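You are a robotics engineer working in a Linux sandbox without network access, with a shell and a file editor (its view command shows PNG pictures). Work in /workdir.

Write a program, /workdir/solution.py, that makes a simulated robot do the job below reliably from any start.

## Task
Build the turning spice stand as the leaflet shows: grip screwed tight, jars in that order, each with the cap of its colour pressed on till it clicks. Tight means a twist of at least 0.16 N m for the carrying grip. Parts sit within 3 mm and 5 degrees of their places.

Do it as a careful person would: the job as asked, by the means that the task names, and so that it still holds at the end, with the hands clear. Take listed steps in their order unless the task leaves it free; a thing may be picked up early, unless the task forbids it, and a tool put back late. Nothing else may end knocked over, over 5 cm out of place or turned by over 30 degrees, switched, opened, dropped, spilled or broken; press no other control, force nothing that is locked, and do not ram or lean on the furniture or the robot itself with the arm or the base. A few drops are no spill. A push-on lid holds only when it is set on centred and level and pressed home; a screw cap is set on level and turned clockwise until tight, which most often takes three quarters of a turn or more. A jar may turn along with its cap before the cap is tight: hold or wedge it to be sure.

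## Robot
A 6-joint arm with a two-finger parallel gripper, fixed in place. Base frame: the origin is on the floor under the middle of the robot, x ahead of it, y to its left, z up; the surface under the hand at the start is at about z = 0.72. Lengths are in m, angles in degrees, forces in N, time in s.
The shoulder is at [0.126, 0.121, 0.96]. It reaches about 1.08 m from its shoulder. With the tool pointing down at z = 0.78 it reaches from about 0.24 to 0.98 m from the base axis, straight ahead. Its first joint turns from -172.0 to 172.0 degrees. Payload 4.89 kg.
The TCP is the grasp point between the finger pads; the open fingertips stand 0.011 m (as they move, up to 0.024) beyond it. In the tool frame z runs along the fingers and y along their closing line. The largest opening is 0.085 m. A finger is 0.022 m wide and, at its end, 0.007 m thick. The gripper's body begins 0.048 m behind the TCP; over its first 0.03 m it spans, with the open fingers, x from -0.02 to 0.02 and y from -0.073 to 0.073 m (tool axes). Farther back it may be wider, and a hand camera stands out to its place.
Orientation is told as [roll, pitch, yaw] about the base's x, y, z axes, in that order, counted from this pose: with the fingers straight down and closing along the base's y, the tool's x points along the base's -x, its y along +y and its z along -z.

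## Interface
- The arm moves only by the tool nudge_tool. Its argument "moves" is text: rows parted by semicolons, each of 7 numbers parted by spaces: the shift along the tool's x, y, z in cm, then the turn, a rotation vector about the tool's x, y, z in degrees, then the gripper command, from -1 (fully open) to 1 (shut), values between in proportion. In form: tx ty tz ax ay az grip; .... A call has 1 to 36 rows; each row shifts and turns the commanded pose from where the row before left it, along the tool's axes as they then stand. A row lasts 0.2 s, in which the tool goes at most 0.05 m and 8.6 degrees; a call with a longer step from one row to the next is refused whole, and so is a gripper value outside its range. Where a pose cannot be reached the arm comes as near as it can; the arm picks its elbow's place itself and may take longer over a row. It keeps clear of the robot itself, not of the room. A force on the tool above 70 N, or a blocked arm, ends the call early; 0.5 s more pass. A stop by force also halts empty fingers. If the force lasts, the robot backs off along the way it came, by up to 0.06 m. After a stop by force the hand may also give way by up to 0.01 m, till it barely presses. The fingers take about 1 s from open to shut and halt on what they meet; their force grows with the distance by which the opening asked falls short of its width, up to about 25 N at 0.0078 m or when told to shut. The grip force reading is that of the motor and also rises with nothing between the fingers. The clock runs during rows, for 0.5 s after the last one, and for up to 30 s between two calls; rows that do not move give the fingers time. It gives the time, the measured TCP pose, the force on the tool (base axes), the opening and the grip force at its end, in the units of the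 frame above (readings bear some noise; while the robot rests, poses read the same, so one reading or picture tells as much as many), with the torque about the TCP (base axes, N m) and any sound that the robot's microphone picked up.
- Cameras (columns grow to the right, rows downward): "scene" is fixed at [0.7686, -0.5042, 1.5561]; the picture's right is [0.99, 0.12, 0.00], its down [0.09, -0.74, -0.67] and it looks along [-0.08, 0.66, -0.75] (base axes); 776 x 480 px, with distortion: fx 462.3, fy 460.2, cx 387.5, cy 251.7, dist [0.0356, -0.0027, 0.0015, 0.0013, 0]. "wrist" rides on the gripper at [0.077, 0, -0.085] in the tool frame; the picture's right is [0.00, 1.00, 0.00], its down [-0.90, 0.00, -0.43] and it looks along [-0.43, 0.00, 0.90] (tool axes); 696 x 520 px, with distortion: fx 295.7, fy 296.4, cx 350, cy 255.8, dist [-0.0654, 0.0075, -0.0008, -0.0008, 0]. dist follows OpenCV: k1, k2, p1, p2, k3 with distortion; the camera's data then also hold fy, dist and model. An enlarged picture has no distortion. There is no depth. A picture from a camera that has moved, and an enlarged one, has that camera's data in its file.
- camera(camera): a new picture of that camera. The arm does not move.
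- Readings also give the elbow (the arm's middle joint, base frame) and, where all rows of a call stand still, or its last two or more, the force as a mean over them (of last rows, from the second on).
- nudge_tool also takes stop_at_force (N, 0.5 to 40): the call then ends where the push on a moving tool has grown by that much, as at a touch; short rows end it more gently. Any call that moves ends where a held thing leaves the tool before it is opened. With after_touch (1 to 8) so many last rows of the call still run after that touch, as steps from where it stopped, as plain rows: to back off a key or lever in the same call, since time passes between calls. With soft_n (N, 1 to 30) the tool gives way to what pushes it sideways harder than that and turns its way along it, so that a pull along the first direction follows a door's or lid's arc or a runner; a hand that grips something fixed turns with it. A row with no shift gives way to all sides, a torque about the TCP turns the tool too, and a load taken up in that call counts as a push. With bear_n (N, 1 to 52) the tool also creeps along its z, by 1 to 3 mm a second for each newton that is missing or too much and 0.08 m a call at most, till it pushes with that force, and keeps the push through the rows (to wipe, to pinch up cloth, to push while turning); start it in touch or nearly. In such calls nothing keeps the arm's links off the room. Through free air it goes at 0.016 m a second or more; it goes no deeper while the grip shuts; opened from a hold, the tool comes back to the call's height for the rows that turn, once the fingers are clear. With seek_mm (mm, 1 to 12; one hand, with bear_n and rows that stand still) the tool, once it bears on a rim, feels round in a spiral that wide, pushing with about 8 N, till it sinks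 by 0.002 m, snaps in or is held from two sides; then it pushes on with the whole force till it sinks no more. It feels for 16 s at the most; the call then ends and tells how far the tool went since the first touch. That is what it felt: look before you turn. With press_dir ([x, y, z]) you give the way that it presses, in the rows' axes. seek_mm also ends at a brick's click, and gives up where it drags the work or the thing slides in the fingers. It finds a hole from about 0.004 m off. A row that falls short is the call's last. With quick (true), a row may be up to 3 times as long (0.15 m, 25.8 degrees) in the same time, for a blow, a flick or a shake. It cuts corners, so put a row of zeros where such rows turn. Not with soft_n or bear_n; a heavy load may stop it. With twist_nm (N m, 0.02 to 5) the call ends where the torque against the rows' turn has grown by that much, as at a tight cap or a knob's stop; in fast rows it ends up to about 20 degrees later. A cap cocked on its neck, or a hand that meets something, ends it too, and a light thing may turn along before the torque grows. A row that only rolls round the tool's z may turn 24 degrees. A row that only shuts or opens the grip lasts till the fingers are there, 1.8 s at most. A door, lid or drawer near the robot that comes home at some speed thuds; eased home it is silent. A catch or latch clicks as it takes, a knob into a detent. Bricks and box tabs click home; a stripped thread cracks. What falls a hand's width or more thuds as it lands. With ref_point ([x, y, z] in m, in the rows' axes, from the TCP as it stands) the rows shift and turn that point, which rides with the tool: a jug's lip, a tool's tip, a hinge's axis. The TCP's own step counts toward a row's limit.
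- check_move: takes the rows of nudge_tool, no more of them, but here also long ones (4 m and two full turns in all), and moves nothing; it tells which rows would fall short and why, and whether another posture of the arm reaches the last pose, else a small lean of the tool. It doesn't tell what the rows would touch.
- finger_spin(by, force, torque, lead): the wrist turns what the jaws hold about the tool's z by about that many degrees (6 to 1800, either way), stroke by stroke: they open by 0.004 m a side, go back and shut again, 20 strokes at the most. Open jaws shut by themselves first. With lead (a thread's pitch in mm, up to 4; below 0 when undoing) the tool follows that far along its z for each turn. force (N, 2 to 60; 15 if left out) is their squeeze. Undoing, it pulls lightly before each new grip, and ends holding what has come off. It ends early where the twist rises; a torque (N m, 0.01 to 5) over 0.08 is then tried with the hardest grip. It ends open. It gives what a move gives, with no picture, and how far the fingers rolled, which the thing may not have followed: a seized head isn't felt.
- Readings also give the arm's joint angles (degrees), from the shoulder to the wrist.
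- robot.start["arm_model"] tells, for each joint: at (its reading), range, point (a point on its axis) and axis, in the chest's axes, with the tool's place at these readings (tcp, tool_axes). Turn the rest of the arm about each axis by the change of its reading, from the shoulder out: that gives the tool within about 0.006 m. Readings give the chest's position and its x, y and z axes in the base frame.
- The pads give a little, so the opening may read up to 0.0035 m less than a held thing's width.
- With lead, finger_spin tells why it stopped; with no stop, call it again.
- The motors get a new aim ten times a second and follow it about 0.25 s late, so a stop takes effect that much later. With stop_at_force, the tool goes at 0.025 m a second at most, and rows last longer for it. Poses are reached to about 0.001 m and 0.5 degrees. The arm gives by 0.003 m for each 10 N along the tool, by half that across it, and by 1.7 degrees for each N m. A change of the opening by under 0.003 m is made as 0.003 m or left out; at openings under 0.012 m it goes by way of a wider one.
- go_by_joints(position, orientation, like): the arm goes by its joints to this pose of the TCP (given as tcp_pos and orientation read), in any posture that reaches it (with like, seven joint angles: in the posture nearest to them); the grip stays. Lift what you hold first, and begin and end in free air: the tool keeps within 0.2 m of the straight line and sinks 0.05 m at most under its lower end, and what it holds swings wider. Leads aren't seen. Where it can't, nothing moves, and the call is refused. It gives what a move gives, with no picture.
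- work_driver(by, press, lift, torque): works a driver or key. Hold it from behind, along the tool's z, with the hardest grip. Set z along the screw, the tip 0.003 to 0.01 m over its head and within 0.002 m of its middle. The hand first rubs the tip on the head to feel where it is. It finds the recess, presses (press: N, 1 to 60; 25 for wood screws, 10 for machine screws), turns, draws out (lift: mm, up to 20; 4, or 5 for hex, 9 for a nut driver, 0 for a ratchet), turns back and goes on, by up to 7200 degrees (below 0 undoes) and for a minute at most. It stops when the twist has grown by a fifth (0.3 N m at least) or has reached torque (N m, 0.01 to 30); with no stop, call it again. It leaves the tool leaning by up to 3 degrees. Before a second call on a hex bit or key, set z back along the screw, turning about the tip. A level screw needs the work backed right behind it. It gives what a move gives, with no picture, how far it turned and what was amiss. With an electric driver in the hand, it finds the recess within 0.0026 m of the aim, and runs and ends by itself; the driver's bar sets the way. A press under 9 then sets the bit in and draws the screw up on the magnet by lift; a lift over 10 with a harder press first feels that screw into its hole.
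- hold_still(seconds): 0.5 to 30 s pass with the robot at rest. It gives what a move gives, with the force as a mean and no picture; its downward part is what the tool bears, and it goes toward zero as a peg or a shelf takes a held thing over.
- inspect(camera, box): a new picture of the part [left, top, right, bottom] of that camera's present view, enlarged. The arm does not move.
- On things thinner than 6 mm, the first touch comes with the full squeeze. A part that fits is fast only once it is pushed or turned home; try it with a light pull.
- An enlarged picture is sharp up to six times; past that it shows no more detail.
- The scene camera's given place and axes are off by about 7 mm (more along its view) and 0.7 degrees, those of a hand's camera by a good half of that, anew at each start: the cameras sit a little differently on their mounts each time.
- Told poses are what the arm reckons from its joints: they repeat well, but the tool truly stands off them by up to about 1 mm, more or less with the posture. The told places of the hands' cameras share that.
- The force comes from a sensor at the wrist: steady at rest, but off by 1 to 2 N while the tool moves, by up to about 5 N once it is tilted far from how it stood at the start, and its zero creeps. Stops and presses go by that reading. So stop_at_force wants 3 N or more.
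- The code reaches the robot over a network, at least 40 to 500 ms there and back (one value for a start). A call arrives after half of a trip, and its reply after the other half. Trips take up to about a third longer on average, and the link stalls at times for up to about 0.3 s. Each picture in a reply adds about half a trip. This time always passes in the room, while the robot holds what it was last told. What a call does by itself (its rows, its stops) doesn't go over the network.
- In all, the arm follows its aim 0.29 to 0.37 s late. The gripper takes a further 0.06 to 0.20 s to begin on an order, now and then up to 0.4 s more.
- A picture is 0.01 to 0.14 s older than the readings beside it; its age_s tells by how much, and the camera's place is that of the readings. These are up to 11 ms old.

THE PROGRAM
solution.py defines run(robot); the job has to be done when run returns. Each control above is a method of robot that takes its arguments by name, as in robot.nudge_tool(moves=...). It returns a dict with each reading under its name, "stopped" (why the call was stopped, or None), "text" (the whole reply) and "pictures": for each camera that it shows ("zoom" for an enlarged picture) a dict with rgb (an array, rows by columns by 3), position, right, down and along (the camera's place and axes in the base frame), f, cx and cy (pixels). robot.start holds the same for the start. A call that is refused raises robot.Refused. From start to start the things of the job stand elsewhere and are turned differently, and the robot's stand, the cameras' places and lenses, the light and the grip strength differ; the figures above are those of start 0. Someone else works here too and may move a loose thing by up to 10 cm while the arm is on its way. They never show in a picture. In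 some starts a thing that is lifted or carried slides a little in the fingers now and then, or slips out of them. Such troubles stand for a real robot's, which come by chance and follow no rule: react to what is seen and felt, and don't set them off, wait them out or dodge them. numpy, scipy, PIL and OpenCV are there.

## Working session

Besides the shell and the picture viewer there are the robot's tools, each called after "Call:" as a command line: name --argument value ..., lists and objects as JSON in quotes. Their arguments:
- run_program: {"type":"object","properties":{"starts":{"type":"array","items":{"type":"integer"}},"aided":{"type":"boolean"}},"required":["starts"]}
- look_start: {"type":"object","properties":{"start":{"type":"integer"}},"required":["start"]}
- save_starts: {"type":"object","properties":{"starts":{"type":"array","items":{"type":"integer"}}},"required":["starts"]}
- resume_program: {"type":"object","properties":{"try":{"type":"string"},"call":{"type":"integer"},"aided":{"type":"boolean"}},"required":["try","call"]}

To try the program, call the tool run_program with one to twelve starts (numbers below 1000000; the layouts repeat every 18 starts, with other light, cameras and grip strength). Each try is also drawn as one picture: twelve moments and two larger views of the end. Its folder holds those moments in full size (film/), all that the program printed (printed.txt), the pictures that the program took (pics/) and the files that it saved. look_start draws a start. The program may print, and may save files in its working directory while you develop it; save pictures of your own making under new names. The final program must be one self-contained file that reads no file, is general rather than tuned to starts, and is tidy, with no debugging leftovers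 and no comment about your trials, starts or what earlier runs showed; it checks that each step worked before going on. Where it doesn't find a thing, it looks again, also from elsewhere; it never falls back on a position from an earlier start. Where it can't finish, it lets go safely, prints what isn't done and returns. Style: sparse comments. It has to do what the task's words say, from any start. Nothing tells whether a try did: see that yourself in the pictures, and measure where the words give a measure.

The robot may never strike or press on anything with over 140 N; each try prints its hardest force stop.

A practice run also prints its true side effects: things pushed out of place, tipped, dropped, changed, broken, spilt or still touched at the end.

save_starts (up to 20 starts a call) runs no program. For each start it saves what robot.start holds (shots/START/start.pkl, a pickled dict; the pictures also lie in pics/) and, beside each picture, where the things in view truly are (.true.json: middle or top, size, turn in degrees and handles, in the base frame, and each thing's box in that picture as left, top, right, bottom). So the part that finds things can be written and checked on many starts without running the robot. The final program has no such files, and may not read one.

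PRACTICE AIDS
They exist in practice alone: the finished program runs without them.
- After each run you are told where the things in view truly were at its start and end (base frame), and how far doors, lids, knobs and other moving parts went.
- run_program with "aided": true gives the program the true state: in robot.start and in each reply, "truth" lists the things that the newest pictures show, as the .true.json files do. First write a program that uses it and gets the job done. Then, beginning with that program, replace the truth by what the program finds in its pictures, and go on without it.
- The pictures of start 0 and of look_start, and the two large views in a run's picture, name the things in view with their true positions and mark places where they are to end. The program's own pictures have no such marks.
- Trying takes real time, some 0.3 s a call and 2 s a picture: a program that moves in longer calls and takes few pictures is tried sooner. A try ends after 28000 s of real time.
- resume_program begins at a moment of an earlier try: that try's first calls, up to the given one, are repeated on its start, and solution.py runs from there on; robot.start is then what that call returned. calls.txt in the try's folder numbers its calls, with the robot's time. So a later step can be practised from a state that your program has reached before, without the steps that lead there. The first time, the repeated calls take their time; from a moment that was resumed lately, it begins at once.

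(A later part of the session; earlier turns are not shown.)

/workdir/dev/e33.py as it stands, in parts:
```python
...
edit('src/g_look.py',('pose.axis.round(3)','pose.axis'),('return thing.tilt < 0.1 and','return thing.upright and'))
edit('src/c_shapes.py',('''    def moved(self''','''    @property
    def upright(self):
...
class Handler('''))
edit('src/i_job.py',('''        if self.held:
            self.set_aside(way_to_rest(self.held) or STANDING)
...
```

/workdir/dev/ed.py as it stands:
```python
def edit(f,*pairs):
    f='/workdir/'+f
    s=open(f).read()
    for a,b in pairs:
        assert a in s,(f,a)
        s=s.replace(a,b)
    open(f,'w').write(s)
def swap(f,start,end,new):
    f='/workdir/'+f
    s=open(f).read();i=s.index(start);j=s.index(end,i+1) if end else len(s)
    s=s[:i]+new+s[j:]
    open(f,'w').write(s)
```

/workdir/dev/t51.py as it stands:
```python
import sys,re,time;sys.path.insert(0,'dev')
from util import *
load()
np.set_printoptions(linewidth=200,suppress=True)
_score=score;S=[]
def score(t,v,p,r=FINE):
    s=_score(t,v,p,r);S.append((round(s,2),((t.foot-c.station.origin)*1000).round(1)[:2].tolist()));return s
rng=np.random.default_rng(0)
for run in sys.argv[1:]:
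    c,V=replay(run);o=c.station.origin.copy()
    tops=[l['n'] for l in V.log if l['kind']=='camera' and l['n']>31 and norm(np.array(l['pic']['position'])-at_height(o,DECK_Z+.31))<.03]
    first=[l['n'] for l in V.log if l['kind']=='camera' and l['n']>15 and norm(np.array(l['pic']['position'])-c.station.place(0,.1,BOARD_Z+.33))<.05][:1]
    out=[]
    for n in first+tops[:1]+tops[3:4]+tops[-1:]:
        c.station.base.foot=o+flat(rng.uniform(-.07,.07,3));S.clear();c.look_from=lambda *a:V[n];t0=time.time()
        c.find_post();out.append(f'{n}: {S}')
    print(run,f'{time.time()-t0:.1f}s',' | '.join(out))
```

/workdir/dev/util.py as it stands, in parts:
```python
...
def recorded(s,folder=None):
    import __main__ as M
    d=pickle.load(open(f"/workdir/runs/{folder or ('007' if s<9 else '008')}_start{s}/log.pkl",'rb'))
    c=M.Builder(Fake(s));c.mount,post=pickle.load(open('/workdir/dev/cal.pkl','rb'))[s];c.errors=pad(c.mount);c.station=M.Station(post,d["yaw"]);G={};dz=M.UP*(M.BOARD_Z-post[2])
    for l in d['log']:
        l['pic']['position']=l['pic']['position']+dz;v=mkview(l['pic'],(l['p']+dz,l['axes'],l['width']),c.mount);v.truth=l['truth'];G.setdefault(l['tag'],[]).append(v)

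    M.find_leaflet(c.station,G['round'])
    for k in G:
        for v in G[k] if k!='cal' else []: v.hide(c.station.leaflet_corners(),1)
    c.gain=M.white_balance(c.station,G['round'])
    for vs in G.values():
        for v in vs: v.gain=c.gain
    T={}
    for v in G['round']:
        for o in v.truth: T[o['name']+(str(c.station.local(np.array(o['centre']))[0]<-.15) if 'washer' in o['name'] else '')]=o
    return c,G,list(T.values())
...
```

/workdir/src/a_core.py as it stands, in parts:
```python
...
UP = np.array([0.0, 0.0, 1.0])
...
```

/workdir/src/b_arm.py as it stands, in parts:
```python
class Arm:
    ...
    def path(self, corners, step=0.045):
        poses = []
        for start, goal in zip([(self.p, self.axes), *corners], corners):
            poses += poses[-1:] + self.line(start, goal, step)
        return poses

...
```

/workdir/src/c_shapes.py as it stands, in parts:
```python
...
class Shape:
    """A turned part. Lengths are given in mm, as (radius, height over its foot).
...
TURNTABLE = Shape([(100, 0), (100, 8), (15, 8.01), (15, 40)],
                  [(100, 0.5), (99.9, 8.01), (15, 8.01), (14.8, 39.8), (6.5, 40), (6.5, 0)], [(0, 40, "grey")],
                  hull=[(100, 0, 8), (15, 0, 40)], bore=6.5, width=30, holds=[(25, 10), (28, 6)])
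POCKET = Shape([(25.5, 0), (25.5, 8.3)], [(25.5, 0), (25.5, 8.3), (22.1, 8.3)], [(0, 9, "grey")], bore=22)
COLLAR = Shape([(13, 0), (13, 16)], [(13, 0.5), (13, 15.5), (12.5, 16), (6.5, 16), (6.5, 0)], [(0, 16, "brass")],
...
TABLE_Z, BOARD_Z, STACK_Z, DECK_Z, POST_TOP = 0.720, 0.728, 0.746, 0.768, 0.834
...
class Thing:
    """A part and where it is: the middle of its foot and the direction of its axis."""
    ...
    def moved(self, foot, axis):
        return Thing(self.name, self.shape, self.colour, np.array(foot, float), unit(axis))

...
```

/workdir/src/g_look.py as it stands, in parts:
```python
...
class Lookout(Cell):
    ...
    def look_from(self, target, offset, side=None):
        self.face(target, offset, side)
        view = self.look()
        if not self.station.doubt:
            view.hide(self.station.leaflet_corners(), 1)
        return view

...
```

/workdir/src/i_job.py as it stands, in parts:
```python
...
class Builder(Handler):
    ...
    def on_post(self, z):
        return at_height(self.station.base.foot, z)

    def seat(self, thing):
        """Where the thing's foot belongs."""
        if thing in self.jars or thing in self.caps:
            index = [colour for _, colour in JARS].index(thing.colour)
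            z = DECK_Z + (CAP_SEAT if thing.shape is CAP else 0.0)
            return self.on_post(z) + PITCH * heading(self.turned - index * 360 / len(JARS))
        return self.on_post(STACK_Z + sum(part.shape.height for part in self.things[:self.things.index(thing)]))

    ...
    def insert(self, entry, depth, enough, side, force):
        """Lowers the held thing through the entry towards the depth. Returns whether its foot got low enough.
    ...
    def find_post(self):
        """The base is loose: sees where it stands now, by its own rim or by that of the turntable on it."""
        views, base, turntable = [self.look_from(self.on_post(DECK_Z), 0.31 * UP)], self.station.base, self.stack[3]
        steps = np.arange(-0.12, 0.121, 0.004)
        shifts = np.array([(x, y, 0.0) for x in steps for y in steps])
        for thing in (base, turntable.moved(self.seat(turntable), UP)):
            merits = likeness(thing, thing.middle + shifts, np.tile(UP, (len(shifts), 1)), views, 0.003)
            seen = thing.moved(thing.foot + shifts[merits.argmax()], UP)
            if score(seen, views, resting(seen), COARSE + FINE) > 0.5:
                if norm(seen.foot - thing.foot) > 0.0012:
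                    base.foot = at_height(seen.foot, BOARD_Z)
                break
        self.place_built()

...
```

```bash
cd /workdir && sed -i 's/\[(100, 0.5), (99.9, 8.01), (15, 8.01)/[(100, 0.5), (100, 7.6), (15, 8.01)/' src/c_shapes.py && cat > /tmp/e.py <<'E'
import sys;sys.path.insert(0,'/workdir/dev')
from ed import *
edit('src/c_shapes.py',('POCKET = Shape(','DECK = Shape([(100, 0), (100, 7.6)], [(100, 0), (100, 7.6)], [(0, 8, "grey")], bore=15)\nPOCKET = Shape('))
edit('src/i_job.py',('views, base, turntable = [self.look_from(self.on_post(DECK_Z), 0.31 * UP)], self.station.base, self.stack[3]','views, base = [self.look_from(self.on_post(DECK_Z), 0.31 * UP)], self.station.base'),
('(base, turntable.moved(self.seat(turntable), UP))','(base, Thing("deck", DECK, foot=self.seat(self.stack[3])))'),('> 0.0012:','> 0.0017:'))
E
python3 /tmp/e.py; python3 dev/t51.py 019_start5{4,5,6,7,8,9} 019_start6{0,1,2} 017_start6{3,4,5,6,8,9} | cut -c1-260
```

```text
019_start54 0.2s 62: [(0.71, [-0.2, 0.1])] | 260: [(0.14, [7.1, -36.3]), (0.56, [-0.6, 0.7])] | 346: [(0.21, [31.3, -8.9]), (0.47, [1.2, 0.8])] | 713: [(0.21, [53.9, 37.5]), (0.19, [39.8, -38.6])]
019_start55 0.2s 63: [(0.8, [-0.2, -0.0])] | 206: [(0.2, [18.4, -28.8]), (0.49, [-0.2, 1.3])] | 313: [(0.27, [12.0, 30.7]), (0.45, [-0.9, 1.2])] | 562: [(0.2, [24.5, 58.0]), (0.2, [43.6, 38.2])]
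019_start56 0.2s 63: [(0.75, [0.3, -0.1])] | 229: [(0.24, [42.5, 29.6]), (0.52, [-1.1, -0.3])] | 304: [(0.23, [42.3, 28.7]), (0.51, [-1.2, -0.9])] | 708: [(0.18, [56.3, 0.1]), (0.21, [-79.6, -9.5])]
019_start57 0.2s 62: [(0.74, [0.2, -0.1])] | 218: [(0.18, [-4.5, -32.9]), (0.55, [-0.4, 0.9])] | 338: [(0.27, [1.1, -32.0]), (0.45, [1.3, -0.8])] | 627: [(0.22, [55.4, 0.5]), (0.14, [-39.5, -68.1])]
019_start58 0.2s 64: [(0.78, [0.0, -0.5])] | 220: [(0.21, [27.1, -47.0]), (0.53, [-0.8, 0.1])] | 319: [(0.24, [33.5, 6.9]), (0.43, [1.7, 0.6])] | 576: [(0.22, [34.4, 51.7]), (0.22, [51.8, -18.1])]
019_start59 0.1s 63: [(0.77, [-0.1, -0.4])] | 368: [(0.17, [10.7, -40.2]), (0.52, [-1.5, -2.9])] | 476: [(0.19, [-2.8, 51.7]), (0.38, [-0.3, -2.4])] | 787: [(0.2, [53.0, -19.1]), (0.22, [-77.0, 9.7])]
019_start60 0.2s 63: [(0.76, [-0.4, -0.2])] | 241: [(0.22, [1.9, -33.1]), (0.56, [-1.1, -0.7])] | 331: [(0.22, [11.9, 31.9]), (0.49, [-0.7, 0.2])] | 605: [(0.21, [24.7, 55.0]), (0.21, [46.6, 37.9])]
019_start61 0.2s 63: [(0.76, [0.3, -0.5])] | 197: [(0.2, [19.1, -24.9]), (0.52, [-1.4, 0.2])] | 269: [(0.24, [-6.1, -56.6]), (0.46, [1.3, 0.8])] | 554: [(0.21, [59.5, 18.1]), (0.22, [111.8, -50.5])]
019_start62 0.2s 63: [(0.81, [-0.6, -0.2])] | 274: [(0.18, [30.4, -15.0]), (0.5, [-0.8, -0.1])] | 367: [(0.2, [-48.7, 11.1]), (0.5, [-0.4, -0.5])] | 891: [(0.19, [-77.7, 83.0]), (0.2, [-14.4, 50.9])]
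017_start63 0.2s 48: [(0.73, [0.5, -0.9])] | 205: [(0.19, [-9.2, -31.6]), (0.52, [1.0, 0.8])] | 281: [(0.17, [-50.6, -2.8]), (0.43, [-0.1, -1.2])] | 607: [(0.18, [-99.8, 51.3]), (0.21, [-35.9, 45.7])]
017_start64 0.2s 47: [(0.75, [-0.0, 0.1])] | 212: [(0.17, [24.0, -25.4]), (0.55, [-0.5, 0.6])] | 332: [(0.17, [-36.3, -17.3]), (0.37, [0.8, -0.1])] | 666: [(0.23, [-112.6, 28.3]), (0.22, [-45.9, 40.5])]
017_start65 0.2s 48: [(0.79, [-0.5, 0.6])] | 226: [(0.21, [14.2, -28.5]), (0.53, [-0.5, 0.5])] | 271: [(0.13, [28.9, 30.4]), (0.42, [0.9, -0.7])] | 614: [(0.21, [20.8, -53.4]), (0.2, [-23.7, 71.2])]
017_start66 0.2s 48: [(0.79, [0.3, -0.1])] | 234: [(0.19, [12.7, -30.5]), (0.53, [-0.7, 0.8])] | 291: [(0.21, [50.4, 27.4]), (0.46, [-1.3, 0.9])] | 704: [(0.17, [107.3, -9.7]), (0.25, [46.8, -26.7])]
017_start68 0.2s 48: [(0.71, [-0.2, -0.2])] | 261: [(0.19, [45.1, 31.0]), (0.59, [-1.0, -0.1])] | 334: [(0.23, [-13.4, 29.4]), (0.45, [-1.4, 0.0])] | 666: [(0.2, [-8.9, -54.9]), (0.21, [7.8, 59.6])]
017_start69 0.1s 48: [(0.75, [-0.3, 0.0])] | 204: [(0.21, [26.0, -17.7]), (0.52, [-1.1, 0.1])] | 311: [(0.24, [49.3, 9.6]), (0.43, [0.4, 1.6])] | 722: [(0.23, [61.1, 19.5]), (0.21, [59.2, -5.8])]
```

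```bash
cd /workdir; wc -l src/*.py; cat src/i_job.py
```

```text
  163 src/a_core.py
   92 src/b_arm.py
   37 src/b_hand.py
  127 src/c_shapes.py
  157 src/d_view.py
  176 src/e_station.py
  159 src/e_tfind.py
  145 src/f_motion.py
  218 src/g_look.py
  259 src/h_handle.py
  384 src/i_job.py
 1917 total


# ---------------------------------------------------------------- the job

# Clockwise from above, as on the leaflet.
JARS = (("toothpick", "blue"), ("ginger", "orange"), ("thyme", "green"), ("curry", "yellow"),
        ("chilli", "red"), ("pepper", "black"), ("salt", "white"))
STACK = (("lower washer", WASHER), ("ball ring", BALL_RING), ("upper washer", WASHER),
         ("turntable", TURNTABLE), ("brass collar", COLLAR))
PALM, ATTEMPTS = 0.049, 14
TORQUE, THREAD_PITCH = 0.25, 1.25


class Builder(Handler):
    """The steps of the leaflet, each with its check."""

    def __init__(self, robot):
        super().__init__(robot)
        self.stack = [Thing(name, shape) for name, shape in STACK]
        self.grip = Thing("carrying grip", GRIP)
        self.jars = [Thing(f"{name} jar", JAR, colour) for name, colour in JARS]
        self.caps = [Thing(f"{colour} cap", CAP, colour) for _, colour in JARS]
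        self.things = [*self.stack, self.grip, *self.jars, *self.caps]
        self.turned = 0.0
        self.rounds = 0

    def on_post(self, z):
        return at_height(self.station.base.foot, z)

    def seat(self, thing):
        """Where the thing's foot belongs."""
        if thing in self.jars or thing in self.caps:
            index = [colour for _, colour in JARS].index(thing.colour)
            z = DECK_Z + (CAP_SEAT if thing.shape is CAP else 0.0)
            return self.on_post(z) + PITCH * heading(self.turned - index * 360 / len(JARS))
        return self.on_post(STACK_Z + sum(part.shape.height for part in self.things[:self.things.index(thing)]))

    def mark_built(self, thing):
        thing.foot, thing.axis, thing.built = self.seat(thing), UP, True

    def place_built(self):
        for thing in self.things:
            if thing.built:
                self.mark_built(thing)

    def best_side(self, foot, wanted, gap):
        """The heading for the camera, near the wanted one, that leaves the hand most room at this seat."""
        points, options = hand_points(self.held.shape.width + gap), []
        for change in range(-90, 91, 6):
            way = [self.pose_for(foot + rise * UP, wanted + change) for rise in (0.0, 0.03, 0.07, 0.11)]
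            if all(self.arm.model.joints(*pose, margin=7.0) is not None for pose in way):
                room = self.room(way, points, self.obstacles()).min()
                options.append((min(room, 0.007) - 4e-5 * abs(change), wanted + change))
        if not options:
            raise Trouble(f"the place of the {self.held.name} is out of reach")
        return max(options)[1]

    def hover(self, foot, side):
        self.travel(self.pose_for(foot, side))
        self.measure_held()
        if angle(self.held.axis, -UP) > 10:
            raise Trouble(f"the {self.held.name} has turned in the fingers")

    def insert(self, entry, depth, enough, side, force):
        """Lowers the held thing through the entry towards the depth. Returns whether its foot got low enough.

        Where it bears too early it is first pressed, and then feels round ever wider."""
        def is_in():
            self.check_hold()
            return self.holding().foot[2] < enough

        self.arm.go(self.pose_for(entry + 0.012 * UP, side), step=0.012, pause=1)
        self.arm.go(self.pose_for(entry + 0.004 * UP, side), pause=1)
        self.check_hold()
        self.arm.go(self.pose_for(at_height(entry, depth), side), step=0.003, stop_at_force=force)
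        for feeling in ({}, {"seek_mm": 2}, {"seek_mm": 4}):
            if not is_in():
                self.arm.send([], 3, bear_n=8, **feeling)
            if not is_in():
                goal = self.arm.p + (depth - self.holding().foot[2]) * UP
                self.arm.go((goal, self.arm.axes), step=0.003, stop_at_force=force)
        return is_in()

    def find_post(self):
        """The base is loose: sees where it stands now, by its own rim or by that of the turntable on it."""
        views, base = [self.look_from(self.on_post(DECK_Z), 0.31 * UP)], self.station.base
        steps = np.arange(-0.12, 0.121, 0.004)
        shifts = np.array([(x, y, 0.0) for x in steps for y in steps])
        for thing in (base, Thing("deck", DECK, foot=self.seat(self.stack[3]))):
            merits = likeness(thing, thing.middle + shifts, np.tile(UP, (len(shifts), 1)), views, 0.003)
            seen = thing.moved(thing.foot + shifts[merits.argmax()], UP)
            if score(seen, views, resting(seen), COARSE + FINE) > 0.5:
                if norm(seen.foot - thing.foot) > 0.0017:
                    base.foot = at_height(seen.foot, BOARD_Z)
                break
        self.place_built()

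    def seen_on_post(self, thing, rises=(0.0,)):
        """How far over its seat the thing sits on the post, or None if two looks fail to show it there."""
        self.find_post()
        seat = self.seat(thing)

        def round_post(t):
            return [keep_at(t, way, seat @ way, 0.0002) for way in self.station.axes] + keep_upright(t, 0.02)

        for side in (-90, -45):
            offset = (0.19 + thing.shape.radius) * unit(UP + 0.75 * heading(self.station.yaw + side))
            views = [self.look_from(seat + UP * thing.shape.height / 2, offset)]
            poses = [thing.moved(seat + rise * UP, UP) for rise in rises]
            merit, seen = max(((score(pose, views, round_post), pose) for pose in poses), key=lambda entry: entry[0])
            if merit > (SEEN if thing.shape is GRIP else IN_PLACE) and seen.tilt < 5:
                return seen.foot[2] - seat[2]
        return None

    def is_home(self, thing):
        """Looks whether the thing sits in its place."""
        if thing.shape in (JAR, CAP):
            return self.is_on_stand(thing, self.look_at_stand(thing))
        rise = self.seen_on_post(thing)
        return rise is not None and abs(rise) < 0.0025

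    def is_on_stand(self, thing, views):
        """Whether these pictures, or else a closer one, show the jar or cap in its place."""
        seat = self.seat(thing)
        offset = 0.22 * unit(UP + 0.3 * unit(flat(seat - self.station.base.foot)))
        return self.shown_in_place(thing, views) or self.shown_in_place(thing, [self.look_from(seat, offset)])

    def shown_in_place(self, thing, views):
        """Weighs the bare jar's top against the cap; a jar also counts where it is under its cap."""
        merits, foot = [], at_height(self.seat(thing), DECK_Z)
        for shape, height in ((JAR_TOP, JAR.height - JAR_TOP.height), (CAP, CAP_SEAT)):
            top = Thing("top", shape, thing.colour, foot + height * UP)
            merits.append(score(top, views, resting(top)) * (norm(flat(top.foot - foot)) < 0.004))
        return max(merits) > IN_PLACE and (thing.shape is JAR or merits[1] > merits[0])

    def clear_the_post(self):
        """Moves away what would be under the turntable."""
        for thing in self.obstacles():
            near = self.station.from_post(thing.skin()).min() < TURNTABLE.radius + 0.012
            if near and not thing.built and thing.shape is not TURNTABLE:
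                self.fetch(thing, any_way=True)
                self.set_aside(way_to_rest(self.held) or STANDING)

    def thread(self, thing):
        """Puts a part of the stack over the post."""
        if thing.shape is TURNTABLE:
            self.clear_the_post()
        self.fetch(thing)
        top, seat = self.on_post(POST_TOP), self.seat(thing)
        side = self.best_side(top, self.station.yaw - 90, 0.012)
        self.hover(top + 0.016 * UP, side)
        depth = max(seat[2] - 0.003, POST_TOP + 0.003 - PALM - self.held.foot[2])
        if not self.insert(top, depth, max(depth, seat[2]) + 0.008, side, force=6):
            raise Trouble(f"the {thing.name} did not go over the post")
        self.let_go(0.012)
        thing.foot, thing.axis = seat, UP
        self.arm.go((at_height(self.arm.p, max(self.arm.p[2], POST_TOP + 0.035)), self.arm.axes))
        if not self.is_home(thing):
            raise Trouble(f"the {thing.name} is not on its seat")

    def screw_on(self, grip):
        self.fetch(grip)
        self.start_thread(self.best_side(self.on_post(POST_TOP), self.station.yaw - 90, 0.012))
        self.tighten(grip)

    def start_thread(self, side):
        self.hover(self.on_post(POST_TOP + 0.016), side)
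        if not self.insert(self.on_post(POST_TOP), POST_TOP - 0.02, POST_TOP - 0.006, side, force=5):
            raise Trouble("the grip did not go on to the post")

    def spin(self, way):
        """Turns the grip until the twist rises or it comes off. Returns why that ended."""
        for _ in range(5):
            reply = self.robot.finger_spin(by=1800 * way, force=20, torque=TORQUE, lead=THREAD_PITCH * way)
            if self.arm.note(reply)["stopped"]:
                break
        return reply["stopped"] or ""

    def tighten(self, grip):
        tight = "twist" in self.spin(1)
        self.let_go(0.016)
        grip.foot, grip.axis = self.seat(grip), UP
        if not (tight and self.is_home(grip)):
            raise Trouble("the grip is not tight")

    def take_up_again(self, grip):
        """Goes on with a grip that stands on the post. Returns whether it does."""
        rise = self.seen_on_post(grip, np.arange(0, 0.02, 0.004))
        if rise is None:
            return False
        grip.foot, grip.axis = self.seat(grip) + rise * UP, UP
        if not self.pick(grip, self.plan_grasp(grip)):
            return False
        if rise > 0.0025:
            self.spin(-1)
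            self.arm.set_opening(0.0)
            self.arm.go((self.arm.p + 0.03 * UP, self.arm.axes), step=0.003, stop_at_force=8)
            self.start_thread(bearing(self.arm.axes[:, 0]))
        self.tighten(grip)
        return True

    def top_of_pocket(self, index, new):
        """What is seen from above at a pocket, and the height of its foot."""
        for thing, z in ((self.caps[index], DECK_Z + CAP_SEAT), (self.jars[index], DECK_Z)):
            if thing.built or thing is new:
                return thing, z
        return Thing("pocket", POCKET), DECK_Z

    def look_at_stand(self, new=None):
        """Sees how the turntable is turned; `new` is a jar or cap that may just have come on to it."""
        views = [self.look_from(self.on_post(DECK_Z), 0.31 * UP)]
        for spread, step, slack in ((180, 1.0, 0.002), (1.5, 0.1, 0.0008)):
            turns, merit = self.turned + np.arange(-spread, spread, step), 0.0
            for index in range(len(JARS)):
                thing, z = self.top_of_pocket(index, new)
                middles = [self.on_post(z + thing.shape.height / 2) + PITCH * heading(side)
                           for side in turns - index * 360 / len(JARS)]
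                merit = merit + likeness(thing, np.array(middles), np.tile(UP, (len(turns), 1)), views, slack)
            self.turned = turns[merit.argmax()]
        self.place_built()
        return views

    def aim_at(self, target, height):
        """Looks past the held thing at its target. Returns the point at this height on the target's axis."""
        view = self.look_closely(target.middle, target.shape.size + 0.012)
        view.hide(self.holding().skin())
        expected = target.point(height)
        if score(target, [view], staying(target, 0.0002, 0.005), (0.005,) * 2 + FINE) < SEEN:
            raise Trouble("the turntable has turned")
        return at_height(target.point(height), expected[2])

    def set_jar(self, jar):
        if not any(other.built for other in self.jars):
            self.look_at_stand()
        self.fetch(jar)
        seat = self.seat(jar)
        side = self.best_side(seat, bearing(seat - self.station.base.foot), 0.008)
        self.hover(seat + 0.07 * UP, side)
        rim = self.aim_at(Thing("pocket", POCKET, foot=seat), POCKET.height)
        centre = self.on_post(rim[2])
        rim = (rim + centre + PITCH * unit(rim - centre)) / 2
        if not self.insert(rim, DECK_Z - 0.004, DECK_Z + 0.004, side, force=5):
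            raise Trouble(f"the {jar.name} did not go into its pocket")
        self.let_go(0.008)
        if not self.is_home(jar):
            raise Trouble(f"the {jar.name} does not stand in its pocket")

    def press_cap(self, cap):
        self.fetch(cap)
        seat, jar = self.seat(cap), self.jars[self.caps.index(cap)]
        side = self.best_side(seat, bearing(seat - self.station.base.foot), 0.008)
        self.hover(jar.point(JAR.height + 0.07), side)
        lid, clicks = self.aim_at(jar.moved(jar.foot, UP), JAR.height), self.arm.clicks
        self.insert(lid, seat[2] - 0.003, lid[2] - 0.001, side, force=4)
        if self.arm.clicks == clicks:
            self.arm.send([], 6, bear_n=20)
        self.let_go(0.008)
        cap.foot, cap.axis = seat, UP
        if self.arm.clicks == clicks and not self.push_home(cap):
            raise Trouble(f"the {cap.name} did not click")
        if not self.is_home(cap):
            raise Trouble(f"the {cap.name} is not on its jar")

    def push_home(self, cap):
        """Presses a cap that lies on its jar with the shut fingertips. Returns whether it clicked."""
        seat, clicks = self.seat(cap), self.arm.clicks
        p = seat + UP * (CAP.height + finger_reach(0.0))
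        sides = bearing(seat - self.station.base.foot) + np.array([0, 25, -25])
        axes = next(hanging(side) for side in sides if self.arm.roll_to(p, hanging(side)) is not None)
        self.travel((p + 0.03 * UP, axes))
        self.arm.set_opening(0.0)
        self.arm.go((p - 0.003 * UP, axes), step=0.003, stop_at_force=5)
        self.arm.send([], 8, bear_n=35)
        self.arm.go((p + 0.03 * UP, axes), step=0.012)
        return self.arm.clicks > clicks

    def free_the_hand(self):
        """Puts down what the hand still holds and takes the hand up out of the way."""
        if self.held and self.has_slipped_out():
            self.carried = self.held = None
        p, axes = self.arm.p, self.arm.axes
        if p[2] < POST_TOP + 0.08:
            way = UP if self.held else -axes[:, 2]
            self.arm.go((self.within_reach(p + 0.05 * way, axes), axes), step=0.012)
        try:
            if self.held:
                self.set_aside(way_to_rest(self.held) or STANDING)
        except Trouble:
            self.let_down()

    def let_down(self):
        """As a last resort, lowers the held thing on to whatever is below and lets go."""
        if not self.has_slipped_out():
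            goal = self.within_reach(at_height(self.arm.p, TABLE_Z + 0.02), self.arm.axes)
            self.arm.go((goal, self.arm.axes), step=0.005, stop_at_force=4)
        self.let_go(0.016)

    def survey(self):
        self.arm.opening = MAX_OPENING
        views = self.go_round(self.rounds)
        if not self.rounds:
            fit_yaw(self.station, views)
            find_leaflet(self.station, views)
            for view in views:
                view.hide(self.station.leaflet_corners(), 1)
        self.rounds += 1
        self.identify(views)

    def check_stand(self):
        """Caps and jars that two looks fail to show in their places count as loose again."""
        views = self.look_at_stand()
        for thing in self.jars + self.caps:
            if thing.built and not self.is_on_stand(thing, views):
                thing.built, thing.foot = False, None

    def prefer_nearer_washer(self, thing):
        spare = self.stack[2]
        far = [np.inf if washer.foot is None else norm(washer.foot - self.seat(thing)) for washer in (thing, spare)]
        if far[1] < far[0]:
            thing.foot, thing.axis, spare.foot, spare.axis = spare.foot, spare.axis, thing.foot, thing.axis

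    def finish_in_place(self, thing):
        """After a mishap the thing may sit in its place all the same. Returns whether it is now done."""
        if thing.shape is GRIP:
            return self.take_up_again(thing)
        if not self.is_home(thing):
            return False
        return thing.shape is not CAP or self.push_home(thing)

    def fit(self, thing):
        if thing.shape is WASHER:
            self.prefer_nearer_washer(thing)
        {GRIP: self.screw_on, JAR: self.set_jar, CAP: self.press_cap}.get(thing.shape, self.thread)(thing)

    def recover(self, thing):
        """Clears up after a mishap and looks afresh at what is where."""
        self.free_the_hand()
        if self.rounds and self.finish_in_place(thing):
            self.mark_built(thing)
            return
        if self.grip.built:
            self.check_stand()
        self.survey()
        if any(thing.foot is None for thing in self.things):
            self.survey()

    def missing(self):
        return [thing for thing in self.things if not thing.built]

    def build(self):
        self.find_base()
        attempts, in_doubt = collections.Counter(), True
        while self.missing():
            thing = self.missing()[0]
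            attempts[thing] += 1
            if attempts[thing] > ATTEMPTS:
                raise Trouble(f"the {thing.name} could not be fitted")
            try:
                if in_doubt:
                    self.recover(thing)
                else:
                    self.fit(thing)
                    self.mark_built(thing)
                in_doubt = False
                if not self.missing():
                    self.check_stand()
            except (Trouble, self.robot.Refused) as trouble:
                print(f"Trying again: {trouble}.")
                in_doubt = True

    def withdraw(self):
        self.face(self.station.place(0, -0.2, BOARD_Z), 0.35 * UP)
        self.arm.set_opening(MAX_OPENING)


def run(robot):
    builder = Builder(robot)
    for step in (builder.build, builder.free_the_hand, builder.withdraw):
        try:
            step()
        except (Trouble, robot.Refused) as trouble:
            print(f"Stopped: {trouble}.")
    missing = [thing.name for thing in builder.missing()]
    print("Not done: " + ", ".join(missing) + "." if missing else "The spice stand is built.")
```

```bash
cd /workdir; grep -n "SURE\|^SEEN\|IN_PLACE" src/*.py | head -20; cat dev/build.sh; cat dev/trace.py; cat src/a_core.py src/b_arm.py src/b_hand.py
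```

```text
src/g_look.py:14:SEEN, IN_PLACE, SURE = 0.3, 0.37, 0.4
src/g_look.py:202:        if found and found[0][0] > (SURE if radius < 0.05 else SEEN):
src/i_job.py:111:            if merit > (SEEN if thing.shape is GRIP else IN_PLACE) and seen.tilt < 5:
src/i_job.py:134:        return max(merits) > IN_PLACE and (thing.shape is JAR or merits[1] > merits[0])
#!/bin/bash
# usage: build.sh [experiment file]
cd /workdir; cat src/*.py $@ > solution.py; python3 -c "import ast;ast.parse(open('solution.py').read())"


import time as _time, pickle as _pickle
_S={'n':0,'t':0,'truth':[],'b':None,'log':[]}
_print=print;_F=open('trace.txt','w')
def _P(*a): _print(f"[{_S['n']} {_S['t']:.0f}]",*a,flush=True,file=_F)
def print(s):
    _P(s)
    if not s.startswith('#'): _print(_S['n'],s[:150])
def _mm(v): return (np.asarray(v)*1000).round(1).tolist()
def _true(t):
    key='bearing washer' if t.shape is WASHER else t.name.replace(' cap',' jar cap')
    tr=[o for o in _S['truth'] if o['name']==key]
    if not tr or t.foot is None: return ''
    o=min(tr,key=lambda o:norm(t.middle-o['centre']))
    return f"err{_mm(t.middle-o['centre'])} tilt {t.tilt:.0f}/{o['tilt']}"
class _Robot:
    def __init__(s,r): s.r=r;s.start=r.start;s.Refused=r.Refused
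    def __getattr__(s,name):
        def call(**k):
            r=getattr(s.r,name)(**k);_S['n']+=1;_S['t']=r.get('time',_S['t'])
            if r.get('truth') and name in('camera','inspect'): _S['truth']=r['truth']
            extra=[l for l in r['text'].split('\n') if l.startswith(('heard','stopped','fingers','strokes')) or 'seek' in l or 'felt' in l or 'short' in l]
            if name in('camera','inspect'):
                b=_S['b'];_S['log'].append(dict(n=_S['n'],kind=name,p=b.arm.p,axes=b.arm.axes,width=b.arm.width,offset=b.arm.offset,truth=r.get('truth'),pic={k:v for k,v in list(r['pictures'].values())[0].items() if k!='rgb'},
                  held=b.held and (b.held.name,b.held.foot,b.held.axis)))
            elif extra or 'bear_n' in k: _P('   ',name,{a:b for a,b in k.items() if a!='moves'},r.get('ft_force'),'z',r['tcp_pos'][2],' | '.join(l[:(60 if 'changed by' in l else 200)] for l in extra))
            return r
        return call
def _wrap(cls,name,show):
    f=getattr(cls,name)
    def g(self,*a,**k):
        r=f(self,*a,**k);_P(name,show(self,r,*a,**k));return r
    setattr(cls,name,g)
_score=score
def score(thing,views,pull,reaches=FINE):
    _S['score']=r=_score(thing,views,pull,reaches);_S['last']=thing;_S.setdefault('scores',[]).append(round(r,2));return r
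def _sc(n=1): return f"score {_S.get('scores',[])[-n:]}"
_wrap(Builder,'find_base',lambda s,r:(_mm(s.station.base.foot),_mm(s.arm.offset),_mm(s.errors)))
_wrap(Builder,'survey',lambda s,r:(round(s.station.yaw,1),_mm(s.station.local(s.station.leaflet.origin)),[f'{t.name} {_mm(s.station.local(t.middle))} t{t.tilt:.0f}' if t.foot is not None else t.name+' MISSING' for t in s.things if not t.built]))
_wrap(Builder,'look_for',lambda s,r,t,rad:(t.name,rad,r,_mm(s.station.local(t.middle)),round(t.tilt),_true(t)))
_wrap(Builder,'plan_grasp',lambda s,g,t:f'{t.name} cost {g.cost:.0f} rest {g.rest} tool {angle(g.axes[:,2],-UP):.0f} span {g.span} open {g.opening:.3f}')
_wrap(Builder,'pick',lambda s,r,t,g:(t.name,r,_sc(),_true(_S['last']),s.arm.width))
_wrap(Builder,'measure_held',lambda s,r:(_sc(2),_mm(s.held.foot),s.held.axis.round(3).tolist(),_true(s.holding())))
_wrap(Builder,'aim_at',lambda s,r,t,h:(_sc(),_mm(r)))
_wrap(Builder,'insert',lambda s,r,*a,**k:(r,_mm(s.holding().foot[2]),_mm(s.holding().foot-a[0])))
_wrap(Builder,'find_post',lambda s,r:(_sc(2),_mm(_S['last'].foot-s.station.origin),_mm(s.station.base.foot-s.station.origin)))
_wrap(Builder,'seen_on_post',lambda s,r,t,*a:(t.name,r and _mm(r),_sc(),_true(_S['last'])))
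_wrap(Builder,'shown_in_place',lambda s,r,t,v:(t.name,r,_sc(2),_mm(_S['last'].foot-s.seat(t)),round(s.turned,1)))
_wrap(Builder,'mark_built',lambda s,r,t:t.name) if 0 else None
_wrap(Builder,'fit',lambda s,r,t:'DONE '+t.name)
_wrap(Builder,'set_aside',lambda s,r,rest:rest)
_init=Builder.__init__
def _new(self,robot): _init(self,robot);_S['b']=self
Builder.__init__=_new
_run=run
def run(robot):
    try: _run(_Robot(robot))
    finally:
        b=_S['b'];_pickle.dump(dict(log=_S['log'],mount=b.errors,gain=b.gain,post=b.station.base.foot,yaw=b.station.yaw,leaflet=(b.station.leaflet.origin,b.station.leaflet.yaw),turned=b.turned),open('log.pkl','wb'))
"""Builds the turning spice stand: bearing, turntable, collar, grip, jars and caps."""
import collections
import contextlib
import functools
import itertools

import cv2
import numpy as np
from scipy.linalg import block_diag
from scipy.optimize import linear_sum_assignment
from scipy.spatial.transform import Rotation

UP = np.array([0.0, 0.0, 1.0])
FINGERS_DOWN = np.diag([-1.0, 1.0, -1.0])
MAX_OPENING, MAX_ROWS = 0.085, 36


class Trouble(Exception):
    """A step did not work."""


class NoWay(Trouble):
    """The arm cannot get to a place; it has not moved."""


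# ---------------------------------------------------------------- geometry

def unit(v):
    v = np.asarray(v, float)
    return v / np.maximum(np.linalg.norm(v, axis=-1, keepdims=True), 1e-12)


def norm(v):
    return float(np.linalg.norm(v))


def turn(vector):
    return cv2.Rodrigues(np.asarray(vector, float))[0]


def heading(degrees):
    return np.array([np.cos(np.radians(degrees)), np.sin(np.radians(degrees)), 0.0])


def bearing(v):
    return float(np.degrees(np.arctan2(v[1], v[0])))


def flat(v):
    return np.array([v[0], v[1], 0.0])


def at_height(p, z):
    return np.concatenate([p[..., :2], np.full_like(p[..., :1], z)], axis=-1)


def wrap(degrees):
    return (degrees + 180.0) % 360.0 - 180.0


def angle(a, b):
    return float(np.degrees(np.arccos(np.clip(unit(a) @ unit(b), -1, 1))))


def swing(a, b):
    """The smallest rotation that takes direction a to direction b."""
    axis = np.cross(a, b)
    if norm(axis) < 1e-9:
        axis = across(a)[0]
    return turn(unit(axis) * np.radians(angle(a, b)))


def across(axis):
    first = unit(np.cross(axis, UP if abs(axis[2]) < 0.8 else [1.0, 0.0, 0.0]))
    return first, np.cross(axis, first)


def tool_axes(z, x):
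    z = unit(z)
    x = unit(x - z * (x @ z))
    return np.column_stack([x, np.cross(z, x), z])


def hanging(side):
    """Fingers straight down, the camera towards the heading `side`."""
    return tool_axes(-UP, heading(side))


def finger_reach(width):
    """How far the fingertips stand beyond the TCP at this opening."""
    return float(np.sqrt(0.0571 ** 2 - (width / 2 - 0.0049) ** 2) - 0.0325)


# ---------------------------------------------------------------- arm

class Kinematics:
    """Closed-form model of the arm, with its lengths taken from the robot's own description."""

    def __init__(self, start):
        model = start["arm_model"]
        points = np.array(model["point"]) + start["chest position"]
        tcp = np.array(model["tcp"]) + start["chest position"]
        left, last = np.array(model["axis"][1]), np.array(model["axis"][6])

        def planar(v):
            return norm(v - left * (v @ left))

        self.origin = points[0]
        self.upper = planar(points[3] - points[1])
        self.fore = planar(points[4] - points[3])
        self.offset = (points[5] - points[0]) @ left
        self.link = abs((points[6] - points[5]) @ model["axis"][5])
        self.hand = (tcp - points[5]) @ last
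        self.limits = np.array(model["range"])[[0, 1, 3, 4, 5, 6]]

    def solve(self, p, z):
        """Five joint angles, the tool's axes at zero roll and the arm's joints' places; or None."""
        wrist = p - self.hand * z
        rel = wrist - self.origin
        radius = np.hypot(rel[0], rel[1])
        if radius < self.offset + 0.05:
            return None
        q1 = bearing(rel) - np.degrees(np.arcsin(self.offset / radius))
        out, left = heading(q1), heading(q1 + 90)
        link = unit(np.cross(left, z)) * -1.0
        knuckle = wrist - self.link * link
        u, h = (knuckle - self.origin) @ out, knuckle[2] - self.origin[2]
        bend = (u * u + h * h - self.upper ** 2 - self.fore ** 2) / (2 * self.upper * self.fore)
        if abs(bend) >= 1:
            return None
        q3 = np.arccos(bend)
        q2 = np.arctan2(u, h) - np.arctan2(self.fore * np.sin(q3), self.upper + self.fore * np.cos(q3))
        pitch = np.arctan2(link[2], link @ out)
        q5 = np.arccos(np.clip(z @ left, -1, 1))
        joints = np.array([q1, *np.degrees([q2, q3, q2 + q3 + pitch, q5])])
        elbow = self.origin + self.upper * (np.sin(q2) * out + np.cos(q2) * UP)
        return joints, tool_axes(z, -link), (elbow, knuckle - self.offset * left, knuckle, wrist)

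    def joints(self, p, axes, margin=4.0):
        """All six joint angles for a pose, or None where it is out of reach."""
        found = self.solve(p, axes[:, 2])
        if found is None:
            return None
        zero = found[1]
        q = np.append(found[0], np.degrees(np.arctan2(axes[:, 0] @ zero[:, 1], axes[:, 0] @ zero[:, 0])))
        inside = (q > self.limits[:, 0] + margin) & (q < self.limits[:, 1] - margin)
        return q if inside.all() and q[2] > 2 * margin else None

    def sway(self, p, axes, point):
        """How a point on the hand shifts and turns (six rows) with each of the joints two to five."""
        found = self.solve(p, axes[:, 2])
        if found is None:
            return np.zeros((6, 4))
        joints, zero, (elbow, _, knuckle, wrist) = found
        left = heading(joints[0] + 90)
        hinges = (self.origin, left), (elbow, left), (knuckle, left), (wrist, zero[:, 0])
        return np.column_stack([np.append(np.cross(axis, point - pivot), axis) for pivot, axis in hinges])

    @staticmethod
    def self_clearance(q):
        """Roughly how far the arm is from leaning back on the robot's body or folding on to itself."""
        lean = q[1] - np.interp(q[0], (20, 30, 55, 85), (-25, -14, -14, 2))
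        return 0.4 * np.radians(min(lean, 156 - q[2], 144 - q[4]))


class Arm:
    """Moves the hand and keeps the latest readings."""

    def __init__(self, robot):
        self.robot = robot
        self.model = Kinematics(robot.start)
        self.errors, self.offset = np.zeros(4), np.zeros(3)  # of the joints' readings and of the base frame
        self.opening, self.clicks = MAX_OPENING, 0
        self.note(robot.start)

    def note(self, reply):
        self.reply = reply
        axes = Rotation.from_euler("xyz", reply["orientation"], degrees=True).as_matrix() @ FINGERS_DOWN
        self.p, self.axes = self.corrected(np.array(reply["tcp_pos"], float), axes)
        self.width = reply["gripper_width"]
        heard = "".join(line for line in reply["text"].split("\n") if line.startswith("heard"))
        self.clicks += "snap" in heard or "click" in heard
        return reply

    def corrected(self, p, axes, sign=1):
        """The true pose for a told one; with sign -1, the other way round."""
        change = sign * self.model.sway(p, axes, p) @ self.errors
        return p + change[:3] + sign * self.offset, turn(change[3:]) @ axes

    def rows(self, poses):
        grip = 1 - 2 * np.clip(self.opening, 0, MAX_OPENING) / MAX_OPENING
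        rows, told = [], [self.corrected(*pose, -1) for pose in [(self.p, self.axes), *poses]]
        for (p0, a0), (p1, a1) in zip(told, told[1:]):
            spin = Rotation.from_matrix(a0.T @ a1).as_rotvec(degrees=True)
            rows.append(" ".join(f"{v:.4f}" for v in (*a0.T @ (p1 - p0) * 100, *spin, grip)))
        return "; ".join(rows)

    def send(self, poses, pause=0, **options):
        """Runs through the poses, one row each, and then stands for `pause` rows."""
        poses = poses + [poses[-1] if poses else (self.p, self.axes)] * pause
        for first in range(0, len(poses), MAX_ROWS):
            if self.note(self.robot.nudge_tool(moves=self.rows(poses[first:first + MAX_ROWS]), **options))["stopped"]:
                break
        return self.reply

    def line(self, start, goal, step):
        """Poses along a straight line, with the roll taking the way that its joint allows."""
        (p0, a0), (p1, a1) = start, goal
        ends = [self.model.joints(*pose, margin=-1.0) for pose in (start, goal)]
        if ends[0] is None or ends[1] is None:
            raise Trouble("a pose is out of reach")
        tip = Rotation.from_matrix(swing(a0[:, 2], a1[:, 2])).as_rotvec() * (angle(a0[:, 2], a1[:, 2]) > 1e-3)
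        count = max(1, int(np.ceil(norm(p1 - p0) / step)))
        while True:
            poses = []
            for s in np.arange(1, count + 1) / count:
                p = p0 + s * (p1 - p0)
                found = self.model.solve(p, turn(s * tip) @ a0[:, 2])
                if found is None:
                    raise Trouble("the way leads out of reach")
                roll = np.radians(ends[0][5] + s * (ends[1][5] - ends[0][5]))
                poses.append((p, found[1] @ turn(UP * roll)))
            frames = [a0] + [frame for _, frame in poses]
            worst = max(norm(cv2.Rodrigues(a.T @ b)[0]) for a, b in zip(frames, frames[1:]))
            if worst < np.radians(8.0):
                return poses
            count = int(count * worst / np.radians(7.8)) + 1

    def path(self, corners, step=0.045):
        poses = []
        for start, goal in zip([(self.p, self.axes), *corners], corners):
            poses += poses[-1:] + self.line(start, goal, step)
        return poses

    def can_follow(self, corners):
        poses = self.path(corners)
        try:
            reply = self.robot.check_move(moves=self.rows(poses[::-(len(poses) // MAX_ROWS + 1)][::-1]))
        except self.robot.Refused:
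            return False
        return "short" not in reply["text"]

    def go(self, *corners, step=0.045, pause=0, **options):
        return self.send(self.path(corners, step), pause, **options)

    def set_opening(self, width):
        self.opening = width
        return self.send([], 1)

    def roll_to(self, p, axes):
        """How far the last joint has to turn for this pose, or None where that is out of reach."""
        here, there = self.model.joints(self.p, self.axes, margin=-1.0), self.model.joints(p, axes)
        if there is None:
            return None
        return 0.0 if here is None else abs(there[5] - here[5])


def bar(start, end, thickness, xs, spacing):
    """Points on the four long edges and the ends of a bar that lies in the tool's y-z plane."""
    start, end = np.array(start), np.array(end)
    side = unit(end - start)[::-1] * [1, -1] * thickness / 2

    def steps(low, high, length):
        return np.linspace(low, high, int(np.ceil(length / spacing)) + 1)

    s, t, x = np.meshgrid(steps(0, 1, norm(end - start)), steps(-1, 1, thickness), steps(*xs, xs[1] - xs[0]))
    outer = (s % 1 == 0) | (np.abs(t) == 1) | (x == xs[0]) | (x == xs[1])
    return np.column_stack([x[outer], start + s[outer, None] * (end - start) + t[outer, None] * side])


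@functools.lru_cache(maxsize=None)
def hand_parts(millimetres):
    """The hand at this opening as convex clouds of points in the tool's frame; the pads come first."""
    half, tip = millimetres / 2000, finger_reach(millimetres / 1000)
    joint, heel = (half + 0.0085, tip - 0.0445), (half + 0.0255, tip - 0.051)
    crank = (0.051 + 0.27 * half, -0.069 - 0.5 * half)
    finger = [bar((half + 0.0037, tip), (half + 0.0037, tip - 0.038), 0.0074, (-0.011, 0.011), 0.0075),
              bar((half + 0.0098, tip - 0.006), (half + 0.0098, tip - 0.038), 0.005, (-0.008, 0.008), 0.011),
              bar((half + 0.002, tip - 0.043), (heel[0] + 0.005, heel[1]), 0.014, (-0.0135, 0.0135), 0.015),
              bar(heel, crank, 0.013, (-0.0135, 0.0135), 0.015),
              bar((joint[0] + 0.003, joint[1] + 0.004), (0.0127, -0.075), 0.013, (-0.0195, 0.0195), 0.02)]
    body = [bar((0, -0.049), (0, -0.075), 0.05, (-0.019, 0.019), 0.013),
            bar((0, -0.072), (0, -0.1), 0.13, (-0.015, 0.015), 0.03),
            bar((0, -0.072), (0, -0.115), 0.044, (-0.062, -0.03), 0.022),
            bar((0, -0.079), (0, -0.118), 0.032, (0.063, 0.104), 0.02)]
    t, z = np.meshgrid(np.radians(np.arange(0, 360, 24)), np.linspace(-0.072, -0.19, 7))
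    barrel = np.column_stack([0.039 * np.cos(t.ravel()), 0.041 * np.sin(t.ravel()), z.ravel()])
    return [part * [1, sign, 1] for part in finger for sign in (1, -1)] + body + [barrel]


def hand_points(opening):
    return np.vstack(hand_parts(round(opening * 1000)))
```

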